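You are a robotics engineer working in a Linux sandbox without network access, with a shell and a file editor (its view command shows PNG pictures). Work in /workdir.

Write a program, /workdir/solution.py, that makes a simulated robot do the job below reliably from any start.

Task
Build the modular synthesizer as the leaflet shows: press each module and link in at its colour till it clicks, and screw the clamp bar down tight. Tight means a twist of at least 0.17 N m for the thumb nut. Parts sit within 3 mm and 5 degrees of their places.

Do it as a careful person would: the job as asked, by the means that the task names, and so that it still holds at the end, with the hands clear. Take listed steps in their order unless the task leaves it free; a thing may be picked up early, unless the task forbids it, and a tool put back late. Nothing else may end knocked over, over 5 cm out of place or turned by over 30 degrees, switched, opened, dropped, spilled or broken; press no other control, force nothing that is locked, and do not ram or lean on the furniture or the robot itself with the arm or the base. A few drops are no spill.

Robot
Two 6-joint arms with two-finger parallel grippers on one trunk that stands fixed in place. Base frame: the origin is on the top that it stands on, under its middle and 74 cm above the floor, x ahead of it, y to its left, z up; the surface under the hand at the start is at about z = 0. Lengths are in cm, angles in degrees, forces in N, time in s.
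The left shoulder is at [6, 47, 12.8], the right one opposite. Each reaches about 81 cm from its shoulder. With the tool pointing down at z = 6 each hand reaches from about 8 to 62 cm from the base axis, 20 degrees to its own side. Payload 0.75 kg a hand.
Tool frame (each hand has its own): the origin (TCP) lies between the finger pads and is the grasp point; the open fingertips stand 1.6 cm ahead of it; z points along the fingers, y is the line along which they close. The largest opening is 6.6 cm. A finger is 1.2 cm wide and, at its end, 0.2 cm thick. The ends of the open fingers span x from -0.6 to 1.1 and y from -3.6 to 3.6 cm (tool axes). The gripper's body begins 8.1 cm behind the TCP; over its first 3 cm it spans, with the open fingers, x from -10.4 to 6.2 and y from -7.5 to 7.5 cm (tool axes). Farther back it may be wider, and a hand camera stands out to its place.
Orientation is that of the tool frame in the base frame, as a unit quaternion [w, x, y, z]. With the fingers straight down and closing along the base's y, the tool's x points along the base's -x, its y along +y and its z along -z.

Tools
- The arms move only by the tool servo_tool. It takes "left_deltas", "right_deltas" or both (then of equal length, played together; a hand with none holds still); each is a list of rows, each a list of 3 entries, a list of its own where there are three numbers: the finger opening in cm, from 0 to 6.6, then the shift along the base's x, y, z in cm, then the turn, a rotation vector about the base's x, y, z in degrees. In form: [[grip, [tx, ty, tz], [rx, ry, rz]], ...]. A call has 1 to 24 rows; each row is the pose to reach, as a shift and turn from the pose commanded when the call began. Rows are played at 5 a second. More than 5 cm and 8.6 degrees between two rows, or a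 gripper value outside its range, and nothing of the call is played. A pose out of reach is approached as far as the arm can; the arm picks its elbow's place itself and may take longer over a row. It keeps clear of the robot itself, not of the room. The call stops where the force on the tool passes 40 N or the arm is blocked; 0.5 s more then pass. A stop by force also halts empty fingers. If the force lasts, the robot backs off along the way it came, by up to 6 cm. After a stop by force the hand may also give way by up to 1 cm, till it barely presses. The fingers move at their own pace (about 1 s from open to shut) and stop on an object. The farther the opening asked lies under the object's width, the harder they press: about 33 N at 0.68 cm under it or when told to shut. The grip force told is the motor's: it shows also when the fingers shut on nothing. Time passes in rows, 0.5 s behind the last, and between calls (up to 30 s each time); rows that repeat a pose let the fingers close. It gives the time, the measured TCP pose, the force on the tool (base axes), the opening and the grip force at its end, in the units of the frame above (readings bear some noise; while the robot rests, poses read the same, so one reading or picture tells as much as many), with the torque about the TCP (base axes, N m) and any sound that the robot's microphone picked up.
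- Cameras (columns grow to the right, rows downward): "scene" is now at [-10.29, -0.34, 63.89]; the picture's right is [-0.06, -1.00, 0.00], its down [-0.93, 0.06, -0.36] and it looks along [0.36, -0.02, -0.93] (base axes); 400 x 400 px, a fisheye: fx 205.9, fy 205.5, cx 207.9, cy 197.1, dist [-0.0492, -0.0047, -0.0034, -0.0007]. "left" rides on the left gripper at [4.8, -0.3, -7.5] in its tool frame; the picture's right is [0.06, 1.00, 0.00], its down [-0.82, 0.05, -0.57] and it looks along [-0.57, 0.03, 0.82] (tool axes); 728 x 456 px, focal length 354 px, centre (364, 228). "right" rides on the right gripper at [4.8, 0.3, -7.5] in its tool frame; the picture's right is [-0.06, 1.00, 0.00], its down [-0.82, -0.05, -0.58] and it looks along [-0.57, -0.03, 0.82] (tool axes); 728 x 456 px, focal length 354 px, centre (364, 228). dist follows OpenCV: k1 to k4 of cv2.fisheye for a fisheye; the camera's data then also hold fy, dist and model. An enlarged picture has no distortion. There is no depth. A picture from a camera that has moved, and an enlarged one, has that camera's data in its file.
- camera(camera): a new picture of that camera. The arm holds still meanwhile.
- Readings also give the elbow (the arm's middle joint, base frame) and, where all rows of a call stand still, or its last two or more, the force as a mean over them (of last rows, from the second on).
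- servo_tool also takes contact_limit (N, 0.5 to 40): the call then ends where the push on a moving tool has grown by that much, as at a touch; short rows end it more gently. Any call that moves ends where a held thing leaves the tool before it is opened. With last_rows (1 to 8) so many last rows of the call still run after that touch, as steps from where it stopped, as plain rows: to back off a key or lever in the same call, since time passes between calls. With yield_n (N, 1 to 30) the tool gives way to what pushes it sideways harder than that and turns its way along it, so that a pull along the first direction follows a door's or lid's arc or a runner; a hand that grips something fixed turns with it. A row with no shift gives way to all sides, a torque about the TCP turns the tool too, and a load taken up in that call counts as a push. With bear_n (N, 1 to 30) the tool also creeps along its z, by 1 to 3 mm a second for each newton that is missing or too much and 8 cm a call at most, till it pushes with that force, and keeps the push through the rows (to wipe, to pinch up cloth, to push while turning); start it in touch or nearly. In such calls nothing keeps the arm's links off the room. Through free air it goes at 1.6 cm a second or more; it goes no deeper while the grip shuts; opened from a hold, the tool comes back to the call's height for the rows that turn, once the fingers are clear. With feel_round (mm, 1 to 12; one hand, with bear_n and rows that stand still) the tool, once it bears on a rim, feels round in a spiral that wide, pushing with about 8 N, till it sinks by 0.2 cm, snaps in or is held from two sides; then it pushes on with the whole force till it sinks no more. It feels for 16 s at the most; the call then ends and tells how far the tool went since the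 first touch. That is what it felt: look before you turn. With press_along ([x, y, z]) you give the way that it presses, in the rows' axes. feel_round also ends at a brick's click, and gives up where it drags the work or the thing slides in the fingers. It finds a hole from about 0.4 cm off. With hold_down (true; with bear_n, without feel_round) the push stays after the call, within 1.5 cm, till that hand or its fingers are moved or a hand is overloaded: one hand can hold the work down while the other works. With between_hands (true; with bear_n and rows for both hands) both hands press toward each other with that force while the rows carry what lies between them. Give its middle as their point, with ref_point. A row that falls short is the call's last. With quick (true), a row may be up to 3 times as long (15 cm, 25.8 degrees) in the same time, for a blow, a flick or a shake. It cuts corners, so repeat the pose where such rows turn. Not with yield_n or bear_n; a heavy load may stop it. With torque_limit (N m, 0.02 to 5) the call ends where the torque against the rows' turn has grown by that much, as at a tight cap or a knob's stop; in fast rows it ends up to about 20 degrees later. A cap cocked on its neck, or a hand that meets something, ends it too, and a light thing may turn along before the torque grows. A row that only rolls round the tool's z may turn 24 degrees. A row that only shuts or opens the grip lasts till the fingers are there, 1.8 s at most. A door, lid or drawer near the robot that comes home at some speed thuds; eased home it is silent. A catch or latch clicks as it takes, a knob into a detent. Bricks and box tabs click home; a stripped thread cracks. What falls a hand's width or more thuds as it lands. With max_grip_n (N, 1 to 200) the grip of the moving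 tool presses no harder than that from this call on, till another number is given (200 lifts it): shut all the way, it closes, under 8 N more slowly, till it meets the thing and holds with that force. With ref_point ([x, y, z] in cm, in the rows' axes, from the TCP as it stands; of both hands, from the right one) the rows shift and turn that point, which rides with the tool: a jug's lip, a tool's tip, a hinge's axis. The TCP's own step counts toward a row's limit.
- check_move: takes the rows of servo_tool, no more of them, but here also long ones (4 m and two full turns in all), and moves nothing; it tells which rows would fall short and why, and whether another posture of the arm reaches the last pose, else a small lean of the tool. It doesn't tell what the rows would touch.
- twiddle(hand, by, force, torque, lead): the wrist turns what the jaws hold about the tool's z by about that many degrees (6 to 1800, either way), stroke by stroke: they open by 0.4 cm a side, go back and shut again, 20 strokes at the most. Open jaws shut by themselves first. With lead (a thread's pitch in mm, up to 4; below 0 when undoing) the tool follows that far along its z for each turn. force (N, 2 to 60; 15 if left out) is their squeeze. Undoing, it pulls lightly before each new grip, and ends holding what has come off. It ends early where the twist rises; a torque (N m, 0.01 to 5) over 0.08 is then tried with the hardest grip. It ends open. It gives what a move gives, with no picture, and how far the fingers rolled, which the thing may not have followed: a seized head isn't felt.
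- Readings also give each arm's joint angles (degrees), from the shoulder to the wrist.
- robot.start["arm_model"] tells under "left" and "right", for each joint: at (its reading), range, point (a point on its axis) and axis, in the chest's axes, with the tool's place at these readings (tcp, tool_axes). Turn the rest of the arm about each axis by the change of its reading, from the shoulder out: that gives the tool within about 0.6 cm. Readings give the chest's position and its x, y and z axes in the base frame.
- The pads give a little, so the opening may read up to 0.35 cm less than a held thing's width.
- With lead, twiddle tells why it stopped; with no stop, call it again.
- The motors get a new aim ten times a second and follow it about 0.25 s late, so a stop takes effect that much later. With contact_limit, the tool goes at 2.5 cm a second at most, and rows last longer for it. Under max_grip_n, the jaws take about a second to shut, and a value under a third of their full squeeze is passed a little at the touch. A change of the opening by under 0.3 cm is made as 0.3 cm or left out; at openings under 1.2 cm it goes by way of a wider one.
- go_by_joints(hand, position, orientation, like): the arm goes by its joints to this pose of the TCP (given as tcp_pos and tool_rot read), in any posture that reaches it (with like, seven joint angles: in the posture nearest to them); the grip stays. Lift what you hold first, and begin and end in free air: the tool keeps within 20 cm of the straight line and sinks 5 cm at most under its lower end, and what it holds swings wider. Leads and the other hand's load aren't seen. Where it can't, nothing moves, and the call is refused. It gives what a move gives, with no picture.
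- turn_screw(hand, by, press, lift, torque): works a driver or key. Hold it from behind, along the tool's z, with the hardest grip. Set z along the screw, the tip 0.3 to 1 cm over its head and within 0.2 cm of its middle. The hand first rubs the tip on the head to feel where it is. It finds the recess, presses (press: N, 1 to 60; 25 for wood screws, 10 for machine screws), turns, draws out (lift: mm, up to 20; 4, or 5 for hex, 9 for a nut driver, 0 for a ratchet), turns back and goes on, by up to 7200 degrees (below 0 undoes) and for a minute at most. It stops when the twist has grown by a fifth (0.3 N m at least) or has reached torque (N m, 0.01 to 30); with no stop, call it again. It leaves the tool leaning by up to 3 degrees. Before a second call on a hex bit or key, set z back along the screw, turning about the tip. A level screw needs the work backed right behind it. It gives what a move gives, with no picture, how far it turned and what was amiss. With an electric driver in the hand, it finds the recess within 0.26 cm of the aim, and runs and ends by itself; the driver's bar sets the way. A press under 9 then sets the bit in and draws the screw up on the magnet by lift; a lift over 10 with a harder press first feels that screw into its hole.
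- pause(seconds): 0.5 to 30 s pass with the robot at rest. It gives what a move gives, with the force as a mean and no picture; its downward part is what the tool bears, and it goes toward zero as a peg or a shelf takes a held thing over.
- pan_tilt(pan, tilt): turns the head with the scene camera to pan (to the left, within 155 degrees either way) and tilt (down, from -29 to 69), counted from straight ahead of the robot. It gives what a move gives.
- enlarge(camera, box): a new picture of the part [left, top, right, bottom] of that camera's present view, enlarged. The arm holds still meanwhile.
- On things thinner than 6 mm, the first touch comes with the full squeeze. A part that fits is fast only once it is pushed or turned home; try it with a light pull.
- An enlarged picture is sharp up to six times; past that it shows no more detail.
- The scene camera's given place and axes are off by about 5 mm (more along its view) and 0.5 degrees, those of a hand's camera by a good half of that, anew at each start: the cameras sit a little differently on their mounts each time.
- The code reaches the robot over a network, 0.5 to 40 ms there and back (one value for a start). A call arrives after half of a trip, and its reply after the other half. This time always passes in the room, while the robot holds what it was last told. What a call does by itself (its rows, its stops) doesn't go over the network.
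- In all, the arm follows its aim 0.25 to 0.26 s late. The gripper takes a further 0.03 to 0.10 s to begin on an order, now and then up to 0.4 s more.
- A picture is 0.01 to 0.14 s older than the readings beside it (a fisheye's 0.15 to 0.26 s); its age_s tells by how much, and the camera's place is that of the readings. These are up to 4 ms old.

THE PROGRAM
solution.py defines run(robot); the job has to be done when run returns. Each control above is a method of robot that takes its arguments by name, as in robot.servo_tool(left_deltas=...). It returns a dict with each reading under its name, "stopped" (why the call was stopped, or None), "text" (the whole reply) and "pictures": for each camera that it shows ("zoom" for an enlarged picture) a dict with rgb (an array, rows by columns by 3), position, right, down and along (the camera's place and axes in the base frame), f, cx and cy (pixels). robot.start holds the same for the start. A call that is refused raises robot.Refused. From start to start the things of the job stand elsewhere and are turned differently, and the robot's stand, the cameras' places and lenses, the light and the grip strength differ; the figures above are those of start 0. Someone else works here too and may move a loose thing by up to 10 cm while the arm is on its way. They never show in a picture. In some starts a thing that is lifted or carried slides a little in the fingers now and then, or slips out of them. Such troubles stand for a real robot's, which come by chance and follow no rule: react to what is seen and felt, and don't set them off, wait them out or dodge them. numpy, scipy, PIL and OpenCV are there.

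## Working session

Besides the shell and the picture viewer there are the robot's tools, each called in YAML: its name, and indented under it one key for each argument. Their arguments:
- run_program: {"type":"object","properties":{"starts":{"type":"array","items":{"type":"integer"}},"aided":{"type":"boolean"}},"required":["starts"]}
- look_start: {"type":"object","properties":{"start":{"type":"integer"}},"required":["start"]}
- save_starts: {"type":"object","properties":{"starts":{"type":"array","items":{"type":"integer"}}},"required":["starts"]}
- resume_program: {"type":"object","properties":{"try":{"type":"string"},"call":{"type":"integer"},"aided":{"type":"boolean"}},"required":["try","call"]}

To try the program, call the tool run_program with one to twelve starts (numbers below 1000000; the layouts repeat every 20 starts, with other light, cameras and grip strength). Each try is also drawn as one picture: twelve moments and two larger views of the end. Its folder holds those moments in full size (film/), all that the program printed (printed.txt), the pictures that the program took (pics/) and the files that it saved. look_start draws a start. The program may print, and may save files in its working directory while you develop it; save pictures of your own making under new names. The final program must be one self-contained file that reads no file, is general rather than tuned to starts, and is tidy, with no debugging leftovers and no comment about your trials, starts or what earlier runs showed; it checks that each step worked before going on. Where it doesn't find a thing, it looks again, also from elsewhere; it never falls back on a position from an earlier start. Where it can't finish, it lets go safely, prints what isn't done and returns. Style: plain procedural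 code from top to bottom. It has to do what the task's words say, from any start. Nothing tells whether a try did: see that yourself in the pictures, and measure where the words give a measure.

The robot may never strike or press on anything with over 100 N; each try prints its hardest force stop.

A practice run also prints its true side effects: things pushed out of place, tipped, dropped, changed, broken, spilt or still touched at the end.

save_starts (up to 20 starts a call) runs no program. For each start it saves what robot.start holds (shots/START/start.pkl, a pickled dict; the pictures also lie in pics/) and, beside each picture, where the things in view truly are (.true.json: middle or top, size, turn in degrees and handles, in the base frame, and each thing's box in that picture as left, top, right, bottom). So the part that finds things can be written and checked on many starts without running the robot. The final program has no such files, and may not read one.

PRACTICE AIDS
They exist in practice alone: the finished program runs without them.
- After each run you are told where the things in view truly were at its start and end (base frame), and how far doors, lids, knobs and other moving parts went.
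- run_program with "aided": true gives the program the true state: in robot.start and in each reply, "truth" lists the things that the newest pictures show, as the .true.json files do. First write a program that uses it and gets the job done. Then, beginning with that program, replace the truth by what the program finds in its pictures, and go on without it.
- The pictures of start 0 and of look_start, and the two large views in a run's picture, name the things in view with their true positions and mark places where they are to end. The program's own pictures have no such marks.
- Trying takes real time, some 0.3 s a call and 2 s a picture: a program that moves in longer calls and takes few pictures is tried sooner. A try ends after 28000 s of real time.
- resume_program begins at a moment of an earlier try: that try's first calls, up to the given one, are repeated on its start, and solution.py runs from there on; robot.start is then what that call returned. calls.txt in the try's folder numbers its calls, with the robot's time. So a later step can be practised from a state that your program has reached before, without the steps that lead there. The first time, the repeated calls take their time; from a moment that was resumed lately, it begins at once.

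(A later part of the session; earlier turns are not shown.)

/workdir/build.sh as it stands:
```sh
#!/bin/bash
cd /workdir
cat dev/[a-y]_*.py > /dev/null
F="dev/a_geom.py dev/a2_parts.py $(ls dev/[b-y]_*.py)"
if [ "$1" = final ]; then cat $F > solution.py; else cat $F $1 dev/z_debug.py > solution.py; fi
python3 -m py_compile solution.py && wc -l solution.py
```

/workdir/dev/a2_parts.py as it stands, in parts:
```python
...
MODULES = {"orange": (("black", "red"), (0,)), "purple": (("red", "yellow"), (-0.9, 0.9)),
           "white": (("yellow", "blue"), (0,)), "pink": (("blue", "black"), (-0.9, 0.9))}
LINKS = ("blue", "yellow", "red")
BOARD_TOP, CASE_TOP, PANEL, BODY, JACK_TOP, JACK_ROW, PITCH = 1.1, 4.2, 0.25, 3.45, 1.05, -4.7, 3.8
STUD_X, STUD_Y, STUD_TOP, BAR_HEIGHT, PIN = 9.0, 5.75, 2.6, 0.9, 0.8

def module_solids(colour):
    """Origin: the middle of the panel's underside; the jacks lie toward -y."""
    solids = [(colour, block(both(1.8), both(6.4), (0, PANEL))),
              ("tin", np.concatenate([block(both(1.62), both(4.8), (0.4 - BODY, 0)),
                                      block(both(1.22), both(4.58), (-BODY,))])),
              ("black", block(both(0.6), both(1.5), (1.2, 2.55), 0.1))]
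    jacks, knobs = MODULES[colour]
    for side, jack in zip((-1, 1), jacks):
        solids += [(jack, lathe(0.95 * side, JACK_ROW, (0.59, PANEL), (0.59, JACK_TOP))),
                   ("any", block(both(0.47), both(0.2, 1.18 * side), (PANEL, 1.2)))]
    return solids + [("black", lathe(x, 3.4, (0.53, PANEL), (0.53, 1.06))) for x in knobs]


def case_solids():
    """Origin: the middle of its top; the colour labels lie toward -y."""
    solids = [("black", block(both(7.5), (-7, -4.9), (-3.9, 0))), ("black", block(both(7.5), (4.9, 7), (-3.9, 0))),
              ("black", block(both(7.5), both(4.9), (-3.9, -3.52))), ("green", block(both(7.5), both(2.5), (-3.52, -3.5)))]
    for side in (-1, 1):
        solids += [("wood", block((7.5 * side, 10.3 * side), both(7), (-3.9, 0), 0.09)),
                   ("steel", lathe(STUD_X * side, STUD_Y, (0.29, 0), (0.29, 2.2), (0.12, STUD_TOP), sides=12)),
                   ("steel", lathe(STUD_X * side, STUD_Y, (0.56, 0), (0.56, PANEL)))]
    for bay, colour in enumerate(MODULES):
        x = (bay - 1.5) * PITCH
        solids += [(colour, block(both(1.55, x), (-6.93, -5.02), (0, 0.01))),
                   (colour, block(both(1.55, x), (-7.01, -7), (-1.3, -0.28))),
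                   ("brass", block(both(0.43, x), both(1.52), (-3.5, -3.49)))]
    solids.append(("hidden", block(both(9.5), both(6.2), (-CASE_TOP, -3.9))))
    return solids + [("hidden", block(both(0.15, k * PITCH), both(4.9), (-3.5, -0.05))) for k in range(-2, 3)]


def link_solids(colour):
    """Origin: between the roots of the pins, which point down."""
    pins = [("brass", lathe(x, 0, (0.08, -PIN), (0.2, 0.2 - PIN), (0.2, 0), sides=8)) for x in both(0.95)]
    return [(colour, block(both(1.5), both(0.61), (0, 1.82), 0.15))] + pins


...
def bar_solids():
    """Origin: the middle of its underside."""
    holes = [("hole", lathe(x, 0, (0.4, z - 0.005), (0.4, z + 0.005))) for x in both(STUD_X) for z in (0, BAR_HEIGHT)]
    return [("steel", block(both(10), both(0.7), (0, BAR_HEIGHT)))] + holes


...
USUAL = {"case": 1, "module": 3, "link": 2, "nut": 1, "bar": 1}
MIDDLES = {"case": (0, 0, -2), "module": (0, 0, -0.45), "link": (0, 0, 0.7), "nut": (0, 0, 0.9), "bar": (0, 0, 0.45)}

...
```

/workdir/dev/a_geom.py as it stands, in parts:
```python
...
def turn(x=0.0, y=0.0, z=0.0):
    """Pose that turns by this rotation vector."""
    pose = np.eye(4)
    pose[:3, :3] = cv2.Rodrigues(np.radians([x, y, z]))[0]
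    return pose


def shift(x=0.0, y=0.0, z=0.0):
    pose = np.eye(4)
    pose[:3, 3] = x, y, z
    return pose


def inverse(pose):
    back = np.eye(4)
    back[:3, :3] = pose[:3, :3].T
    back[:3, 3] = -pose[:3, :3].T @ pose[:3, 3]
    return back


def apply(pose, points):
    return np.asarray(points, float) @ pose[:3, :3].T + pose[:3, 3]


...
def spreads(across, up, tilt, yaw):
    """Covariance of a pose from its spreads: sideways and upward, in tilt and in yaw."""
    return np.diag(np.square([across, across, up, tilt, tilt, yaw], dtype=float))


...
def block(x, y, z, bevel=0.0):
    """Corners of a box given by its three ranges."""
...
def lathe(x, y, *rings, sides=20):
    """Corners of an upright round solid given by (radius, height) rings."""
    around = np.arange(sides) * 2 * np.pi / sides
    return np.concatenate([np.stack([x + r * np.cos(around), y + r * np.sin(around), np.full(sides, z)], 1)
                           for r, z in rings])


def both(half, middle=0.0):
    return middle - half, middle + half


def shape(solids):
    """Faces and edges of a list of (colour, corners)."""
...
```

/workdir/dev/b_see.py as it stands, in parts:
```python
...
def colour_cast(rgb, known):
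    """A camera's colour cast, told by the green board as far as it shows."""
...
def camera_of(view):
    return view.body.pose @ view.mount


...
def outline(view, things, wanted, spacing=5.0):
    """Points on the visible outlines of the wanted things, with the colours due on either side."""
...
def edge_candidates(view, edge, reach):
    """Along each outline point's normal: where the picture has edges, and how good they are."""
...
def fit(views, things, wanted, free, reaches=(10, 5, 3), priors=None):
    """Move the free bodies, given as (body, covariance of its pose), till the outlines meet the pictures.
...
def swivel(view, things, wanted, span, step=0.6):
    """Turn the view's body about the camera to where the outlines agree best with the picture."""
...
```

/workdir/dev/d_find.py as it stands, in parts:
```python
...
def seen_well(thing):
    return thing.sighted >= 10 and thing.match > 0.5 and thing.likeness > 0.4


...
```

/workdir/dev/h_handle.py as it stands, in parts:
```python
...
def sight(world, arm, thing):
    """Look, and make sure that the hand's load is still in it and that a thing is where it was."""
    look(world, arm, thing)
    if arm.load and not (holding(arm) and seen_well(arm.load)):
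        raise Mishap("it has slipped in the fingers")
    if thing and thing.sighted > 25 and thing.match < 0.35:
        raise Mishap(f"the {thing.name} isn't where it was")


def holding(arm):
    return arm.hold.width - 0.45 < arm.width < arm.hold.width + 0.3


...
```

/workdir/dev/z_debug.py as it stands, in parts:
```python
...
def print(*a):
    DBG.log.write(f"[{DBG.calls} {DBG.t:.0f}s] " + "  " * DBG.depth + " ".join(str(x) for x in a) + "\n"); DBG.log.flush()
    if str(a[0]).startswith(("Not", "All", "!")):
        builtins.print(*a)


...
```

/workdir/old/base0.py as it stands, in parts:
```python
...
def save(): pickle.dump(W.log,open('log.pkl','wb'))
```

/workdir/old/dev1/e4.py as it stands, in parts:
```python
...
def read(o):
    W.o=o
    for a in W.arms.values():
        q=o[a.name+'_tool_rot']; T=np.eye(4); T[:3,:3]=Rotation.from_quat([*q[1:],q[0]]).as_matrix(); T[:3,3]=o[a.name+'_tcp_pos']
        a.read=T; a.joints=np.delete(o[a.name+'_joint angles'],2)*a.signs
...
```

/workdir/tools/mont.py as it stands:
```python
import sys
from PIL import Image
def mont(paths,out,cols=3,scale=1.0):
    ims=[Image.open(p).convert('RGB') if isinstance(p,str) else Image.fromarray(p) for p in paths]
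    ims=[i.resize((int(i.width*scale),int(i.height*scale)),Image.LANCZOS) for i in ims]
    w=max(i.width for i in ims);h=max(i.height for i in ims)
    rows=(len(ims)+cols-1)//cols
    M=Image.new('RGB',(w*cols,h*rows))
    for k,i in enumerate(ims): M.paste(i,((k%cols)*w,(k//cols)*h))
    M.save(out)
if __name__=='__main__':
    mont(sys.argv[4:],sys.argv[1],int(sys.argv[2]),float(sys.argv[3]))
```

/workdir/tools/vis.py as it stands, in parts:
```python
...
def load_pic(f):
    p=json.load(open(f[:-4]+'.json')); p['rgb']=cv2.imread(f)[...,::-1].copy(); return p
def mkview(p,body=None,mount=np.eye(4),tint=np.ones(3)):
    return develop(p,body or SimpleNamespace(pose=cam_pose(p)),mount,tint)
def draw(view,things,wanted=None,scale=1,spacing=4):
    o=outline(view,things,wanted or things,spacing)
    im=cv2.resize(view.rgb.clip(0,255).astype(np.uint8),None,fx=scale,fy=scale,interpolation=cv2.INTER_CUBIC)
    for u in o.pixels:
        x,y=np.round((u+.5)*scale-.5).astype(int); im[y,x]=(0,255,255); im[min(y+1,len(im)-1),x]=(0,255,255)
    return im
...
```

```bash
cd /workdir && sed -n '/^\[13[3-9]\]/p;/^\[17[0-7]\]/p;/^\[7[2-9]\]/p;/^\[80\]/p' runs/016_start2/moves.txt | cut -c1-250 | sed -E 's/q \[[^]]*\] //'; python3 tools/mont.py view/a.png 2 0.9 runs/016_start2/L0141.jpg runs/016_start2/L0132.jpg runs/016_start3/L0242.jpg runs/016_start3/L0247.jpg; ls runs/016_start2/L01[23]*
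```

```text
[72] r n2 want [ 0.21  0.09  0.54  0.09 -0.65 -0.55] left [ 0.04  0.04 -0.04 -0.11  0.26  0.03] = [-0.1  -0.   -0.06 -0.16  0.1   0.23] F [2.5 1.8 3. ] w 2.93  []
[73] r n2 want [ 0.04  0.29  0.23  0.44 -0.11 -0.63] left [ 0.04 -0.    0.08 -0.04  0.08 -0.01] = [-0.08 -0.03 -0.07 -0.13  0.05  0.12] F [2.1 0.6 3.1] w 2.93  []
[74] r n2 want [ 0.04  0.25  0.35  0.51 -0.27 -0.68] left [ 0.05  0.25 -0.05 -0.01  0.1  -0.05] = [-0.07  0.02 -0.24 -0.21  0.13  0.15] F [ 3.  -0.4  4.3] w 2.93  []
[75] r n2 want [ 0.05  0.51  0.2   0.56 -0.25 -0.73] left [ 0.09  0.46 -0.01 -0.16  0.03  0.12] = [-0.09  0.01 -0.5  -0.46  0.23  0.1 ] F [ 0.9 -1.2  6. ] w 2.93  []
[76] r n2 want [ 0.09  0.72  0.24  0.41 -0.31 -0.57] left [ 0.12  0.4   0.08 -0.19  0.03  0.07] = [-0.14 -0.01 -0.51 -0.5   0.2   0.17] F [ 1.7 -0.7  5.4] w 2.93  []
[77] r n2 want [ 0.12  0.67  0.32  0.39 -0.31 -0.62] left [ 0.08  0.42 -0.09 -0.36  0.15  0.25] = [-0.09  0.   -0.45 -0.51  0.2   0.17] F [3.2 1.1 2.2] w 2.93  []
[78] r n2 want [ 0.08  0.7   0.14  0.23 -0.18 -0.45] left [ 0.07  0.46  0.14 -0.12  0.08 -0.04] = [-0.13 -0.06 -0.61 -0.59  0.27  0.19] F [ 1.7 -1.   6.8] w 2.93  []
[79] r n2 want [ 0.07  0.74  0.36  0.48 -0.25 -0.75] left [ 0.09  0.7   0.01 -0.52  0.1   0.46] = [-0.11 -0.06 -0.83 -0.88  0.41  0.07] F [ 0.8 -1.4  8. ] w 2.93  []
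[80] r n2 want [ 0.09  0.03 -0.54 -1.95  0.9   2.15] left [-0.02  0.03 -0.38 -0.87  0.89  0.74] = [-0.11 -0.05  0.03 -0.48  0.24  0.45] F [-0.5 -1.4  0. ] w 2.93  []
[133] l n2 want [-0.13  0.01 -0.01 -0.11 -0.05 -0.29] left [-0.05  0.24 -0.37  0.16  0.32 -0.01] = [ 0.03 -0.03 -0.01  0.24 -0.05 -0.05] F [  8.6 -14.1  -0.5] w 1.13  []
[135] l n2 want [-0.07  0.35  0.05  0.2  -0.18  0.06] left [-0.05 -0.03  0.11 -0.17 -0.04  0.02] = [-0.11 -0.03 -0.04 -0.05  0.17 -0.06] F [-0.5  1.8  0.8] w 1.13  []
[136] l n2 want [-0.05  0.08  0.6  -0.17 -0.63  0.02] left [-0.05 -0.02  0.29 -0.17 -0.23  0.05] = [-0.11 -0.02 -0.14 -0.05  0.17 -0.09] F [ 1.6 -0.7  2.3] w 1.13  []
[137] l n2 want [-0.05  0.09  0.77 -0.17 -0.82  0.05] left [-0.1  -0.07  0.7  -0.12 -0.49 -0.11] = [-0.17  0.04 -0.31  0.06  0.18  0.  ] F [ 1.1 -1.   5.3] w 1.13  []
[138] l n2 want [-0.1   0.05  1.17 -0.12 -1.07 -0.11] left [-0.07  0.09  1.03 -0.16 -0.82 -0.07] = [-0.18  0.07 -0.62  0.17  0.3  -0.02] F [ 1.5 -1.1 10. ] w 1.13  []
[139] l n2 want [-0.07 -0.11  0.19 -0.16  0.23 -0.07] left [-0.06 -0.12  0.22 -0.16  0.2  -0.05] = [-0.17  0.08 -0.01  0.18  0.29  0.03] F [-0.7  2.7  1.9] w 1.13  []
[171] l n2 want [ 0.32  0.84 -0.98 -0.57  0.89  0.03] left [-0.02  0.21 -0.46 -0.26  0.16 -0.02] = [-0.03 -0.16  0.05 -0.21  0.18  0.04] F [-8.  10.2 -3.3] w 1.13  []
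[172] l n2 want [-0.02  0.3   0.04 -0.26 -0.43 -0.01] left [ 0.02  0.2   0.11 -0.37  0.33  0.06] = [-0.18  0.09 -0.23  0.36  0.64  0.02] F [-0.4  0.7  1.7] w 1.13  []
[173] l n2 want [ 0.02  0.3   0.59 -0.37 -0.26  0.07] left [-0.07  0.33 -0.1  -0.22  0.44 -0.02] = [-0.18  0.04 -0.25  0.47  0.53 -0.01] F [-0.7  0.6  1.9] w 1.13  []
[174] l n2 want [-0.07  0.45  0.38 -0.22 -0.14 -0.01] left [-0.06  0.37  0.28 -0.22  0.03  0.01] = [-0.18  0.06 -0.47  0.47  0.53 -0.03] F [ 0.7 -0.9  6.3] w 1.13  []
[175] l n2 want [-0.06  0.49  0.74 -0.22 -0.55  0.02] left [-0.03  0.5   0.26 -0.28 -0.18  0.07] = [-0.14 -0.   -0.58  0.35  0.54 -0.06] F [-1.4 -0.2  5.8] w 1.13  []
[176] l n2 want [-0.03  0.62  0.71 -0.28 -0.75  0.08] left [-0.1   0.52  0.49 -0.18 -0.5   0.  ] = [-0.16 -0.02 -0.72  0.35  0.43 -0.09] F [-0.7 -0.1  8.8] w 1.13  []
[177] l n2 want [-0.1   0.27 -0.46 -0.18  0.71 -0.02] left [-0.11  0.04 -0.54 -0.22  0.52 -0.02] = [-0.12 -0.13  0.25 -0.1   0.19 -0.04] F [-6.5 10.1 -3.9] w 1.13  []
runs/016_start2/L0124.jpg
runs/016_start2/L0126.jpg
runs/016_start2/L0128.jpg
runs/016_start2/L0130.jpg
runs/016_start2/L0134.jpgTraceback (most recent call last):
  File "/workdir/tools/mont.py", line 12, in <module>
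    mont(sys.argv[4:],sys.argv[1],int(sys.argv[2]),float(sys.argv[3]))
    ~~~~^^^^^^^^^^^^^^^^^^^^^^^^^^^^^^^^^^^^^^^^^^^^^^^^^^^^^^^^^^^^^^
  File "/workdir/tools/mont.py", line 4, in mont
    ims=[Image.open(p).convert('RGB') if isinstance(p,str) else Image.fromarray(p) for p in paths]
         ~~~~~~~~~~^^^
    fp = builtins.open(filename, "rb")
FileNotFoundError: [Errno 2] No such file or directory: 'runs/016_start2/L0132.jpg'
```

```bash
cd /workdir && python3 tools/mont.py view/a.png 2 0.9 runs/016_start2/L0134.jpg runs/016_start2/L0126.jpg runs/016_start3/L0242.jpg runs/016_start3/L0247.jpg
```

```text
(no output)
```

View /workdir/view/a.png

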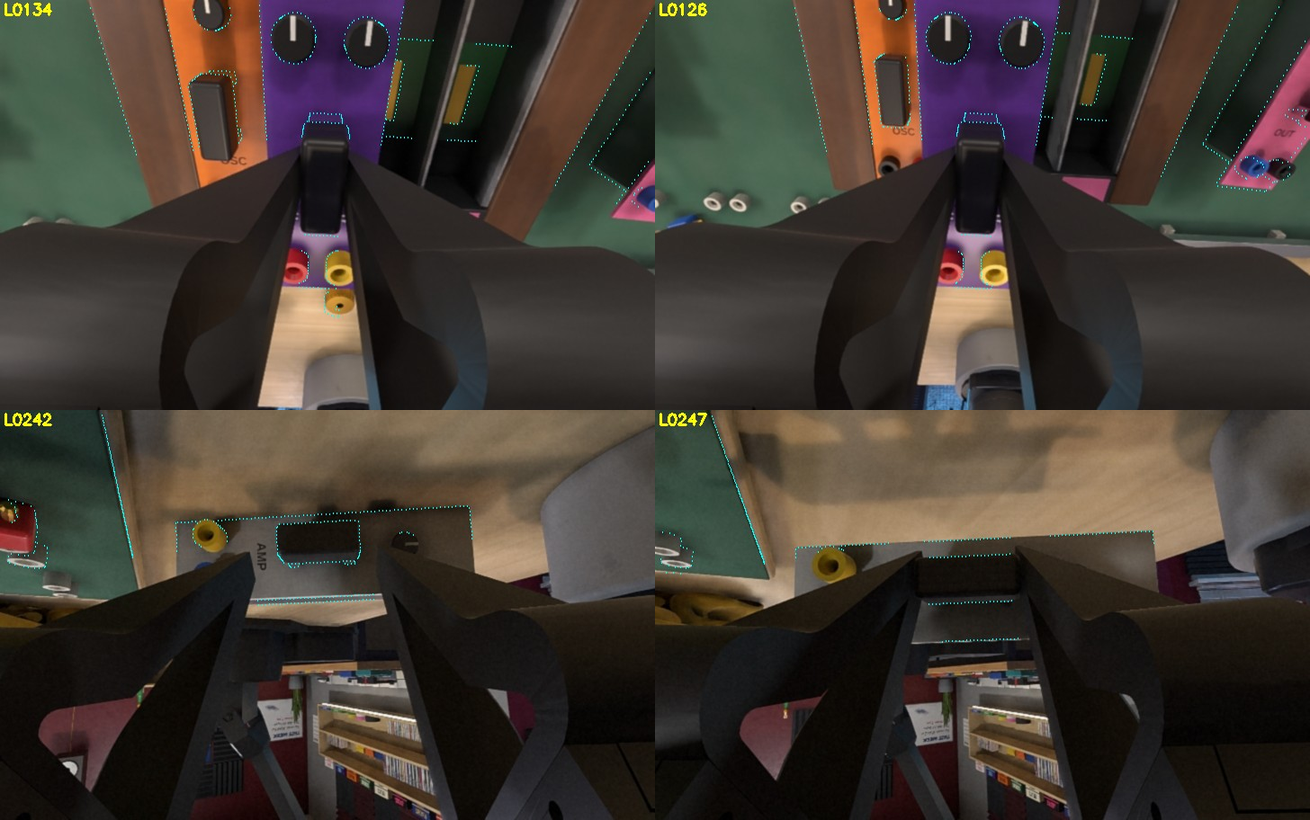

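```bash
cd /workdir && python3 - <<'E'
import json,glob
for s in (0,2,3,12,19):
    for f in sorted(glob.glob(f'shots/{s}/pics/*scene*.true.json')):
        t=json.load(open(f))
        t=t if isinstance(t,list) else t.get('things',t)
        for x in t:
            if 'case' in x['name'] and 'synth' in x['name']: print(s,x)
E
python3 -c "
from PIL import Image
im=Image.open('/workdir/runs/015_start2/film.png'); print(im.size)
w,h=im.size; im.crop((0,int(h*0.55),w,h)).save('/workdir/view/a.png')"
```

```text
0 {'name': 'synthesizer case', 'centre': [33.3, 2.9, 4.5], 'size': [20.6, 14.0, 6.7], 'yaw': -90.0, 'tilt': 0, 'foot_top_z': [1.1, 7.8], 'box': [165, 125, 226, 166]}
2 {'name': 'synthesizer case', 'centre': [33.3, 2.9, 4.5], 'size': [20.6, 14.0, 6.7], 'yaw': -90.0, 'tilt': 0, 'foot_top_z': [1.1, 7.8], 'box': [178, 204, 238, 245]}
3 {'name': 'synthesizer case', 'centre': [33.3, -7.1, 4.5], 'size': [20.6, 14.0, 6.7], 'yaw': -90.0, 'tilt': 0, 'foot_top_z': [1.1, 7.8], 'box': [218, 125, 280, 172]}
12 {'name': 'synthesizer case', 'centre': [33.5, -5.6, 4.5], 'size': [20.6, 14.0, 6.7], 'yaw': 91.0, 'tilt': 0, 'foot_top_z': [1.1, 7.8], 'box': [113, 152, 178, 212]}
19 {'name': 'synthesizer case', 'centre': [31.3, 6.4, 4.5], 'size': [20.6, 14.0, 6.7], 'yaw': 2.0, 'tilt': 0, 'foot_top_z': [1.1, 7.8], 'box': [137, 126, 187, 187]}
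(1280, 1000)
```

View /workdir/view/a.png

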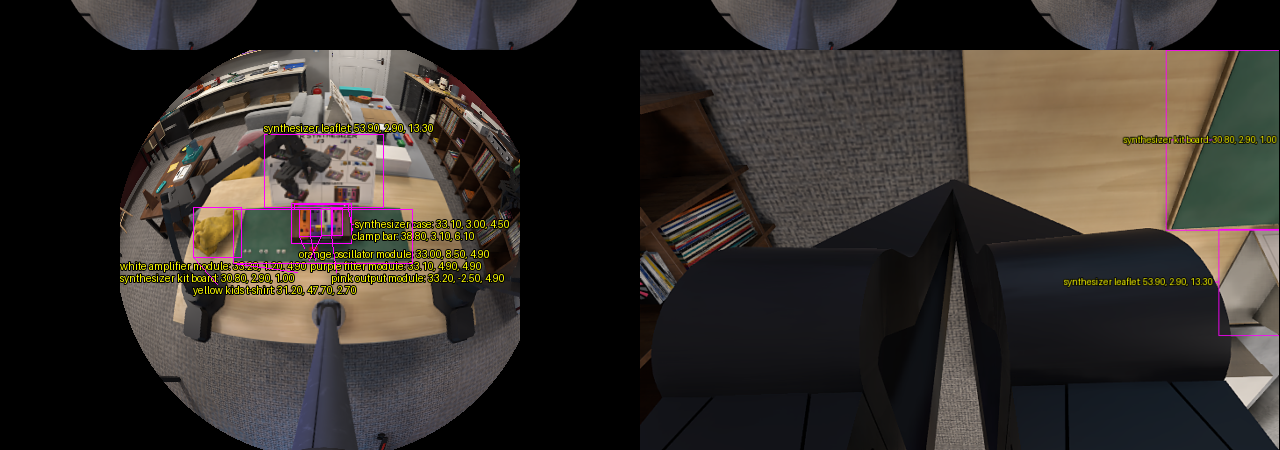

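```bash
cd /workdir && cat tools/dimfit.py; ls runs/015_start2/pics | grep -c png; ls runs/015_start2/pics | grep png | tail -30 | tr '\n' ' '; cat runs/015_start2/pics/*971*.json | head -30
```

```text
exec(open('/workdir/tools/vis.py').read())
def builder(name):
    if name in JACKS: return lambda D: module_solids(name,D)
    if name in('red','yellow','blue'): return lambda D: link_solids(name,D)
    return dict(board=board_solids,case=case_solids,bar=bar_solids,nut1=nut_solids,nut2=nut_solids)[name]
def dcorners(b,keys):
    c0=np.concatenate([c for _,c in b(D)]); out=[]
    for k in keys:
        E=dict(D);E[k]+=1e-4; out.append((np.concatenate([c for _,c in b(E)])-c0)/1e-4)
    return np.array(out)
def terms(view,things,t,reach,width,keys,dc):
    e=outline(view,things,[t],4)
    if len(e.owner)<25: return None
    off,q=edge_candidates(view,e,reach)
    w=q/(1+(off/width)**2)**2; b=w.argmax(0),np.arange(len(e.owner)); miss,w=off[b],w[b]
    cam=camera_of(view); seen=apply(inverse(cam),e.points)
    ac=np.column_stack([e.normal,-(e.normal*seen[:,:2]).sum(1)/seen[:,2]])*(view.f/seen[:,2:])@cam[:3,:3].T
    ends=t.shape.ends[e.edge]; dl=dc[:,ends[:,0]]*(1-e.part)[:,None]+dc[:,ends[:,1]]*e.part[:,None]
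    Jd=np.einsum('knj,nj->nk',dl@t.pose[:3,:3].T,ac)
    Jf=((e.pixels-view.centre)*e.normal).sum(1)
    return e,ac,Jd,Jf,miss,w/width**2
def pj(ac,pts,piv): return np.column_stack([ac,np.cross(pts-piv,ac)*np.pi/180])
171
833_right.png 836_right.png 846_left.png 849_left.png 853_left.png 860_left.png 864_left.png 867_left.png 872_left.png 883_left.png 889_left.png 904_left.png 907_left.png 912_left.png 914_left.png 916_left.png 923_left.png 927_left.png 929_left.png 931_left.png 942_left.png 947_left.png 961_left.png 964_left.png 968_left.png 970_left.png 976_left.png 980_left.png 985_left.png 989_left.png cat: 'runs/015_start2/pics/*971*.json': No such file or directory
```

```bash
cd /workdir && cat > tools/dimfit.py <<'E'
exec(open('/workdir/tools/vis.py').read())
import re
D0=dict(pitch=3.75,pw=1.8,pl=6.4,panel=.25,jx=.93,jrow=-4.7,jr=.59,jtop=1.05,hw=.6,hl=1.5,h0=1.2,h1=2.55,kx=.9,ky=3.4,kr=.53,ktop=1.06,
        inner=7.5,iy=4.9,depth=3.9,sx=9.,sy=5.75,sr=.29,stop=2.2,lw=1.55,l0=6.93,l1=5.02,bl=10.,bw=.7,bh=.9,b0=.25,ll=1.5,lwid=.61,lh=1.82,l_z=1.05,pcb=2.5,cw=.43,cl=1.52,floor=3.5,my=0.,dtop=-.15,dw=.12)
def solids(D,n):
    d=SimpleNamespace(**D)
    S=[("black", block(both(d.inner), (-7, -d.iy), (-d.depth, 0))), ("black", block(both(d.inner), (d.iy, 7), (-d.depth, 0))),
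       ("black", block(both(d.inner), both(d.iy), (-d.depth, -d.floor-.02))), ("green", block(both(d.inner), both(d.pcb), (-d.floor-.02, -d.floor)))]
    for side in (-1,1):
        S+=[("wood", block((d.inner*side,10.3*side), both(7), (-d.depth,0),.09)),
            ("steel", lathe(d.sx*side,d.sy,(d.sr,0),(d.sr,d.stop),(.12,d.stop+.4),sides=12)),("steel", lathe(d.sx*side,d.sy,(.56,0),(.56,d.b0)))]
    for bay,c in enumerate(MODULES):
        x=(bay-1.5)*d.pitch
        S+=[(c,block(both(d.lw,x),(-d.l0,-d.l1),(0,.01))),(c,block(both(d.lw,x),(-7.01,-7),(-1.3,-.28))),("brass",block(both(d.cw,x),both(d.cl),(-d.floor,.01-d.floor)))]
        if bay<n:
            jacks,knobs=MODULES[c]; y=d.my
            S+=[(c,block(both(d.pw,x),both(d.pl,y),(0,d.panel))),("black",block(both(d.hw,x),both(d.hl,y),(d.h0,d.h1),.1))]
            for side,j in zip((-1,1),jacks):
                S+=[(j,lathe(x+d.jx*side,y+d.jrow,(d.jr,d.panel),(d.jr,d.jtop))),("hidden",block(both(.47,x),both(.2,1.18*side),(d.panel,d.h0)))]
            S+=[("black",lathe(x+k/.9*d.kx,y+d.ky,(d.kr,d.panel),(d.kr,d.ktop))) for k in knobs]
    S.append(("hidden", block(both(9.5), both(6.2), (-CASE_TOP, -d.depth))))
    S+=[("hidden", block(both(0.15, k*d.pitch), both(4.9), (-3.5, -0.05))) for k in range(-2,3)]
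    if n>4: S+=[("steel",block(both(d.bl),both(d.bw,d.sy),(d.b0,d.b0+d.bh)))]
    for k in range(n-5): S+=[(LINKS[k],block(both(d.ll,(1-k)*d.pitch),both(d.lwid,d.jrow+d.my),(d.l_z,d.l_z+d.lh),.15))]
    return S
def load(run,case0):
    pics=sorted(glob.glob(f'runs/{run}/pics/*_left.png')+glob.glob(f'runs/{run}/pics/*_right.png'))[2:]
    n=0;out=[];i=0;mounts={};w=3
    for l in open(f'runs/{run}/log.txt'):
        t=l.split('] ',1)[-1].strip()
        if t.startswith('mount'): i+=1
        if 'heard: snap' in t: n+=1
        if t.startswith('carry left thumb'): n=max(n,5)
        if t.startswith('look'):
            m=re.search(r'case (\d+)/([\d.]+)',t)
            if m and int(m[1])>300 and 'carried' not in t and ' nut ' not in t.split('|')[1][:0]: out.append((pics[i],n,int(l[1:].split()[0])))
            i+=1
    return out
L=load('015_start2',None); print(len(L),[(n,c) for _,n,c in L])
keys=list(D0); D=dict(D0)
views=[]
for f,n,c in L:
    if 377<c<780 and c%3: continue
    p=load_pic(f); v=mkview(p,tint=colour_cast(p['rgb'],np.ones(3))); v.n=n; v.c=c
    v.riders=[]
    pose=shift(33.3,2.9,5.3)@turn(z=-90) if c<400 else shift(33.15,3.0,5.3)@turn(z=-88.5)
    t=SimpleNamespace(shape=shape(solids(D,n)),pose=pose); v.pose=pose
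    swivel(v,[t],[t],3); fit([v],[t],[t],[(v.body,spreads(1,1,2,2))],(12,7,4,3))
    if t.match>.5: views.append(v)
print(len(views))
for it in range(4):
    cache={}
    H=np.zeros((len(keys),)*2); g=np.zeros(len(keys)); 
    for v in views:
        if v.n not in cache:
            c0=np.concatenate([c for _,c in solids(D,v.n)])
            cache[v.n]=(shape(solids(D,v.n)),np.array([(np.concatenate([c for _,c in solids({**D,k:D[k]+1e-4},v.n)])-c0)/1e-4 for k in keys]))
        form,dc=cache[v.n]; t=SimpleNamespace(shape=form,pose=v.pose)
        fit([v],[t],[t],[(v.body,spreads(1,1,2,2))],(4,3))
        e=outline(v,[t],[t],3)
        ends=form.corners[form.ends]; a=ends[:,0]; b=ends[:,1]-a
        s=np.clip(np.einsum('nej,ej->ne',e.local[:,None]-a,b)/(b*b).sum(1),0,1)
        k=np.linalg.norm(e.local[:,None]-a-s[...,None]*b,axis=2).argmin(1); s=s[np.arange(len(k)),k]
        dl=dc[:,form.ends[k,0]]*(1-s)[:,None]+dc[:,form.ends[k,1]]*s[:,None]
        width=2 if it<2 else 1.2
        off,q=edge_candidates(v,e,5); w=q/(1+(off/width)**2)**2; bb=w.argmax(0),np.arange(len(k)); miss,w=off[bb],w[bb]/width**2
        cam=camera_of(v); seen=apply(inverse(cam),e.points)
        ac=np.column_stack([e.normal,-(e.normal*seen[:,:2]).sum(1)/seen[:,2]])*(v.f/seen[:,2:])@cam[:3,:3].T
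        Jd=np.einsum('knj,nj->nk',dl@t.pose[:3,:3].T,ac); Jp=np.column_stack([ac,np.cross(e.points-t.pose[:3,3],ac)])
        A=np.linalg.inv(Jp.T@(Jp*w[:,None])+1e-3*np.eye(6)); B=Jd.T@(Jp*w[:,None])
        H+=Jd.T@(Jd*w[:,None])-B@A@B.T; g+=Jd.T@(w*miss)-B@A@(Jp.T@(w*miss))
    C=np.linalg.inv(H+np.eye(len(keys))/.1**2); st=C@g
    for k,x in zip(keys,st): D[k]+=1.5*x if it<3 else x
print('; '.join(f"{k} {D0[k]}->{D[k]:.3f}±{np.sqrt(C[i,i]):.3f}" for i,k in enumerate(keys)))
ims=[draw(v,[SimpleNamespace(shape=shape(solids(D,v.n)),pose=v.pose)]) for v in views[::max(1,len(views)//6)][:6]]
mont(ims,'view/a.png',2,1)
E
time python3 tools/dimfit.py
```

```text
26 [(0, 18), (0, 20), (0, 28), (3, 226), (4, 328), (4, 524), (4, 543), (4, 581), (4, 600), (4, 663), (4, 750), (4, 769), (4, 790), (4, 824), (4, 830), (5, 844), (5, 852), (5, 854), (5, 856), (5, 882), (5, 887), (6, 900), (6, 940), (6, 942), (6, 963), (6, 971)]
7
pitch 3.75->3.727±0.003; pw 1.8->1.783±0.007; pl 6.4->6.407±0.011; panel 0.25->0.297±0.016; jx 0.93->0.895±0.003; jrow -4.7->-4.714±0.010; jr 0.59->0.580±0.002; jtop 1.05->1.100±0.014; hw 0.6->0.572±0.004; hl 1.5->1.477±0.011; h0 1.2->1.230±0.049; h1 2.55->2.609±0.020; kx 0.9->0.904±0.008; ky 3.4->3.373±0.025; kr 0.53->0.542±0.008; ktop 1.06->1.038±0.062; inner 7.5->7.515±0.011; iy 4.9->4.977±0.096; depth 3.9->3.452±0.076; sx 9.0->9.020±0.017; sy 5.75->5.782±0.018; sr 0.29->0.266±0.019; stop 2.2->2.241±0.074; lw 1.55->1.527±0.005; l0 6.93->6.893±0.016; l1 5.02->4.982±0.012; bl 10.0->10.000±0.100; bw 0.7->0.700±0.100; bh 0.9->0.900±0.100; b0 0.25->0.293±0.058; ll 1.5->1.500±0.100; lwid 0.61->0.610±0.100; lh 1.82->1.820±0.100; l_z 1.05->1.050±0.100; pcb 2.5->2.517±0.012; cw 0.43->0.419±0.007; cl 1.52->1.518±0.015; floor 3.5->3.392±0.024; my 0.0->-0.006±0.011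; dtop -0.15->-0.150±0.100; dw 0.12->0.120±0.100
real	0m9.315s
user	0m8.699s
sys	0m0.487s
```

```bash
cd /workdir && python3 - <<'E'
p='tools/dimfit.py'; s=open(p).read()
s=s.replace("t=l.split('] ',1)[-1].strip()","t=' '.join(l.split('] ',1)[-1].split())")
s=s.replace("    n=0;out=[];i=0","    small=lambda f: cv2.resize(cv2.imread(f)[30:],(24,16),interpolation=cv2.INTER_AREA).astype(float); S=np.array([small(f) for f in pics])\n    n=0;out=[];i=0")
s=s.replace("out.append((pics[i],n,int(l[1:].split()[0])))","c=int(l[1:].split()[0]); out.append((pics[np.abs(S-small(f'runs/{run}/L{c:04d}.jpg')).sum((1,2,3)).argmin()],n,c))")
s=s.replace("int(m[1])>300","int(m[1])>200").replace("if 377<c<780 and c%3: continue","if 377<c<780 and c%5: continue")
open(p,'w').write(s)
E
time python3 tools/dimfit.py
```

```text
82 [(0, 18), (0, 20), (0, 28), (0, 30), (1, 112), (1, 147), (1, 150), (2, 167), (2, 204), (3, 219), (3, 226), (3, 255), (3, 259), (4, 274), (5, 328), (5, 382), (5, 390), (5, 396), (5, 403), (5, 409), (5, 413), (5, 417), (5, 463), (5, 503), (5, 509), (5, 515), (5, 524), (5, 530), (5, 534), (5, 543), (5, 549), (5, 553), (5, 562), (5, 568), (5, 572), (5, 581), (5, 587), (5, 591), (5, 600), (5, 606), (5, 613), (5, 615), (5, 624), (5, 630), (5, 635), (5, 644), (5, 650), (5, 654), (5, 663), (5, 669), (5, 674), (5, 683), (5, 689), (5, 696), (5, 703), (5, 712), (5, 718), (5, 723), (5, 732), (5, 738), (5, 741), (5, 750), (5, 756), (5, 760), (5, 769), (5, 775), (5, 778), (5, 790), (5, 794), (5, 824), (5, 830), (6, 844), (6, 852), (6, 854), (6, 856), (6, 882), (6, 887), (7, 900), (7, 940), (7, 942), (7, 963), (7, 971)]
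24
pitch 3.75->3.728±0.002; pw 1.8->1.793±0.003; pl 6.4->6.407±0.010; panel 0.25->0.289±0.006; jx 0.93->0.901±0.002; jrow -4.7->-4.716±0.006; jr 0.59->0.580±0.002; jtop 1.05->1.085±0.007; hw 0.6->0.577±0.002; hl 1.5->1.480±0.006; h0 1.2->1.235±0.015; h1 2.55->2.593±0.008; kx 0.9->0.905±0.004; ky 3.4->3.408±0.007; kr 0.53->0.538±0.003; ktop 1.06->1.070±0.019; inner 7.5->7.512±0.008; iy 4.9->4.963±0.083; depth 3.9->3.844±0.034; sx 9.0->9.013±0.015; sy 5.75->5.706±0.008; sr 0.29->0.298±0.015; stop 2.2->2.221±0.055; lw 1.55->1.525±0.003; l0 6.93->6.960±0.005; l1 5.02->5.024±0.008; bl 10.0->10.090±0.019; bw 0.7->0.704±0.004; bh 0.9->0.853±0.027; b0 0.25->0.338±0.021; ll 1.5->1.513±0.004; lwid 0.61->0.604±0.004; lh 1.82->1.812±0.021; l_z 1.05->1.078±0.018; pcb 2.5->2.514±0.007; cw 0.43->0.416±0.005; cl 1.52->1.517±0.008; floor 3.5->3.409±0.016; my 0.0->-0.005±0.007; dtop -0.15->-0.150±0.100; dw 0.12->0.120±0.100
real	0m25.066s
user	0m23.105s
sys	0m1.674s
```

View /workdir/view/a.png

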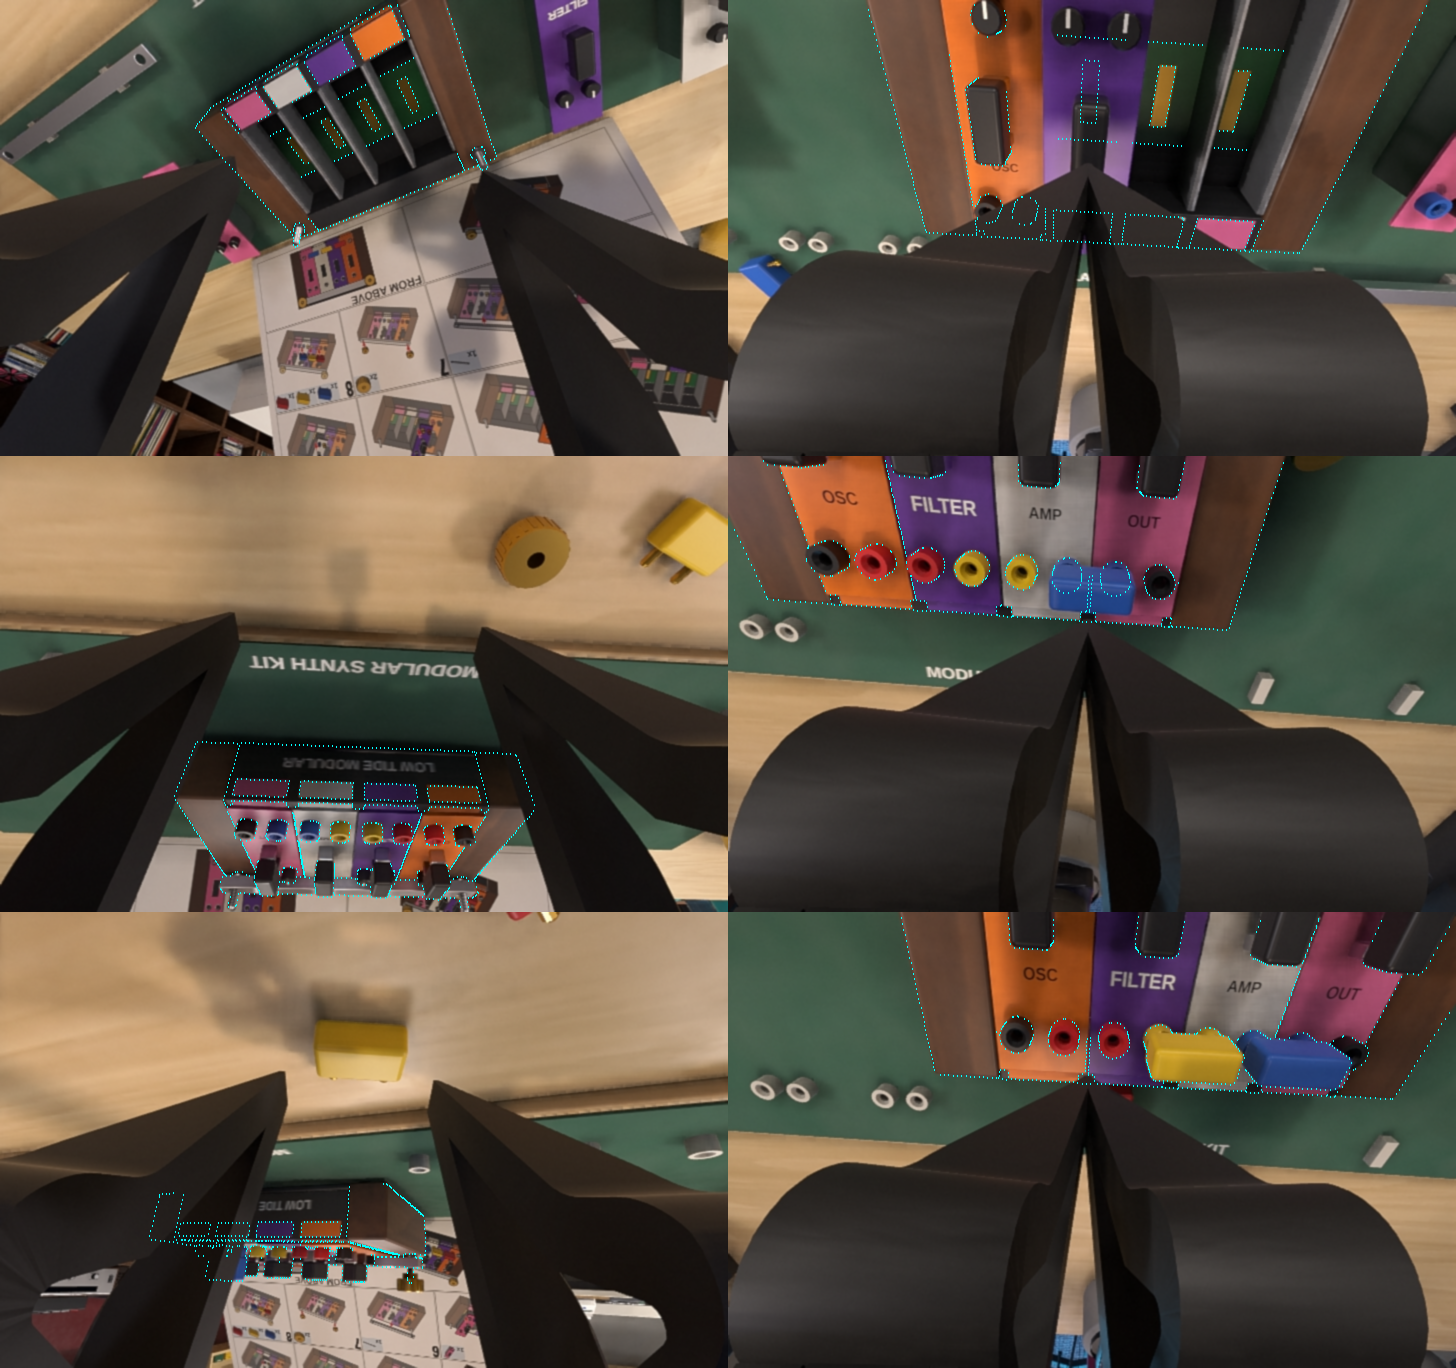

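```bash
cd /workdir && python3 - <<'E'
p='dev/a2_parts.py'; s=open(p).read()
for a,b in [("1.1, 4.2, 0.25, 3.45, 1.05, -4.7, 3.8","1.1, 4.2, 0.3, 3.4, 1.1, -4.7, 3.7"),("9.0, 5.75, 2.6, 0.9, 0.8","9.0, 5.7, 2.55, 0.9, 0.8"),
 ("block(both(0.6), both(1.5), (1.2, 2.55), 0.1)","block(both(0.59), both(1.49), (1.2, 2.6), 0.1)"),
 ("lathe(0.95 * side, JACK_ROW, (0.59, PANEL), (0.59, JACK_TOP))","lathe(0.9 * side, JACK_ROW, (0.58, PANEL), (0.58, JACK_TOP))"),
 ("(0.53, PANEL), (0.53, 1.06)","(0.54, PANEL), (0.54, JACK_TOP)"),
 ("(-3.9, -3.52))","(-3.9, -3.42))"),("(-3.52, -3.5))","(-3.42, -BODY))"),("both(1.55, x), (-6.93, -5.02)","both(1.52, x), (-6.95, -5.02)"),
 ("both(1.55, x), (-7.01","both(1.52, x), (-7.01"),("both(0.43, x), both(1.52), (-3.5, -3.49)","both(0.41, x), both(1.5), (-BODY, -3.39)"),
 ("both(4.9), (-3.5, -0.05)","both(4.9), (-BODY, -0.05)"),("both(2.5), (-3.42","both(2.5), (-3.42"),
 ("block(both(1.5), both(0.61), (0, 1.82), 0.15)","block(both(1.5), both(0.6), (0, 1.8), 0.15)"),
 ("block(both(10), both(0.7), (0, BAR_HEIGHT))","block(both(10.08), both(0.7), (0, BAR_HEIGHT))"),
 ('"module": (0, 0, -0.45)','"module": (0, 0, -0.4)')]:
    assert a in s,a
    s=s.replace(a,b)
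open(p,'w').write(s)
p='dev/h_handle.py'; s=open(p).read()
s=s.replace("if arm.load and not (holding(arm) and seen_well(arm.load)):","if arm.load and not (holding(arm) and arm.load.match + 0.3 * arm.load.likeness > 0.5):")
open(p,'w').write(s)
E
./build.sh
```

```text
1645 solution.py
```

run_program:
  starts: [2,3]
  aided: true

```text
start 2: the program ran to its end; ended at 1468 s after 1138 calls; force stops 0; side effects: none; picture: runs/017_start2/film.png
truly, at the start (base frame, cm): synthesizer case middle [33.3, 2.9, 4.5], turned -90.0 degrees; clamp bar middle [20.8, -17.6, 2.4], turned -90.0 degrees; orange oscillator module middle [32.8, -30.5, 2.8], turned -64.0 degrees; purple filter module middle [34.3, 19.9, 4.1], turned -92.0 degrees; white amplifier module middle [34.3, 28.4, 4.1], turned -88.0 degrees; pink output module middle [34.3, -14.1, 4.1], turned -93.0 degrees; thumb nut middle [13.4, 9.1, 0.8], turned -69.0 degrees; thumb nut middle [15.1, 2.1, 0.8], turned -45.0 degrees; red shorting link middle [7.6, 21.3, 0.6], turned -63.0 degrees; yellow shorting link middle [12.9, 15.5, 0.6], turned -111.0 degrees; blue shorting link middle [19.1, 26.8, 1.7], turned -161.0 degrees; yellow kids t-shirt middle [31.2, 47.7, 2.7], its own corners (two of the hem, then the upper outer ends) [[24.3, 49.2, 0.1], [37.8, 58.7, 0.7], [38.8, 45.0, 0.2], [31.0, 46.4, 0.1]], the middle of its top edge [37.4, 44.9, 0.6], 20% lying open; synthesizer kit board middle [30.8, 2.9, 1.0], turned -90.0 degrees; stickers stock case middle [73.5, -25.0, 4.0], turned 0.0 degrees; synthesizer leaflet middle [53.9, 2.9, 13.3], turned -90.0 degrees
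truly, at the end (base frame, cm): synthesizer case middle [33.6, 3.2, 4.5], turned -87.0 degrees; clamp bar middle [39.3, 3.5, 6.1], turned 92.0 degrees; orange oscillator module middle [33.4, 8.7, 4.9], turned -87.0 degrees; purple filter module middle [33.6, 5.0, 4.9], turned -87.0 degrees; white amplifier module middle [33.7, 1.4, 4.9], turned -87.0 degrees; pink output module middle [33.9, -2.3, 4.9], turned -88.0 degrees; thumb nut middle [39.7, -5.5, 7.3], turned 134.0 degrees; red shorting link middle [28.8, 6.6, 6.9], turned 90.0 degrees; yellow shorting link middle [28.9, 3.0, 6.9], turned 91.0 degrees; blue shorting link middle [29.1, -0.7, 6.9], turned 92.0 degrees; synthesizer kit board middle [30.9, 3.0, 1.0], turned -90.0 degrees; synthesizer leaflet middle [53.9, 2.9, 13.3], turned -90.0 degrees; yellow kids t-shirt middle [31.2, 47.7, 2.7], its own corners (two of the hem, then the upper outer ends) [[24.3, 49.2, 0.1], [37.8, 58.7, 0.7], [38.8, 45.0, 0.2], [31.0, 46.4, 0.1]], the middle of its top edge [37.4, 44.9, 0.6], 20% lying open
! calls 1138 cpu 75

start 3: the program ran to its end; ended at 576 s after 484 calls; force stops 0; side effects: ms bar is still touched; picture: runs/017_start3/film.png
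truly, at the start (base frame, cm): synthesizer case middle [33.3, -7.1, 4.5], turned -90.0 degrees; clamp bar middle [20.8, -27.6, 2.4], turned -90.0 degrees; orange oscillator module middle [30.3, -38.3, 2.9], turned 54.0 degrees; purple filter module middle [34.3, 9.9, 4.1], turned -92.0 degrees; white amplifier module middle [36.2, 16.1, 2.9], turned 98.0 degrees; pink output module middle [35.4, -27.9, 2.9], turned 78.0 degrees; thumb nut middle [14.4, -23.9, 0.8], turned 47.0 degrees; red shorting link middle [22.5, 10.0, 1.7], turned 166.0 degrees; blue shorting link middle [14.5, 27.6, 0.6], turned -56.0 degrees; synthesizer kit board middle [30.8, -7.1, 1.0], turned -90.0 degrees; synthesizer leaflet middle [54.2, -8.6, 13.3], turned -89.0 degrees; yellow kids t-shirt middle [31.2, 37.7, 2.7], its own corners (two of the hem, then the upper outer ends) [[24.3, 39.2, 0.1], [37.8, 48.7, 0.7], [38.8, 35.0, 0.2], [31.0, 36.4, 0.1]], the middle of its top edge [37.4, 34.9, 0.6], 20% lying open
truly, at the end (base frame, cm): synthesizer case middle [33.3, -7.1, 4.5], turned -90.0 degrees; clamp bar middle [39.3, -6.3, 8.3], turned 90.0 degrees; orange oscillator module middle [33.3, -1.5, 4.9], turned -90.0 degrees; purple filter module middle [33.3, -5.2, 4.9], turned -90.0 degrees; white amplifier module middle [33.3, -8.9, 4.9], turned -90.0 degrees; pink output module middle [33.3, -12.6, 4.9], turned -90.0 degrees; thumb nut middle [14.7, -14.4, 0.8], turned -17.0 degrees; thumb nut middle [14.4, -23.9, 0.8], turned 47.0 degrees; red shorting link middle [22.5, 10.1, 1.7], turned 166.0 degrees; yellow shorting link middle [22.3, 6.9, 2.4], turned -90.0 degrees; blue shorting link middle [14.5, 27.6, 0.6], turned -56.0 degrees; synthesizer kit board middle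 [30.8, -7.1, 1.0], turned -90.0 degrees; synthesizer leaflet middle [54.2, -8.6, 13.3], turned -89.0 degrees; yellow kids t-shirt middle [31.2, 37.7, 2.7], its own corners (two of the hem, then the upper outer ends) [[24.3, 39.2, 0.1], [37.8, 48.7, 0.7], [38.8, 35.0, 0.2], [31.0, 36.4, 0.1]], the middle of its top edge [37.4, 34.9, 0.6], 20% lying open; stickers stock case middle [73.5, -35.0, 4.0], turned 0.0 degrees
!    1642, in run
   1520, in run
   1346, in carry
   1325, in put
<run_path>.Mishap: it won't go in

! calls 484 cpu 45
```

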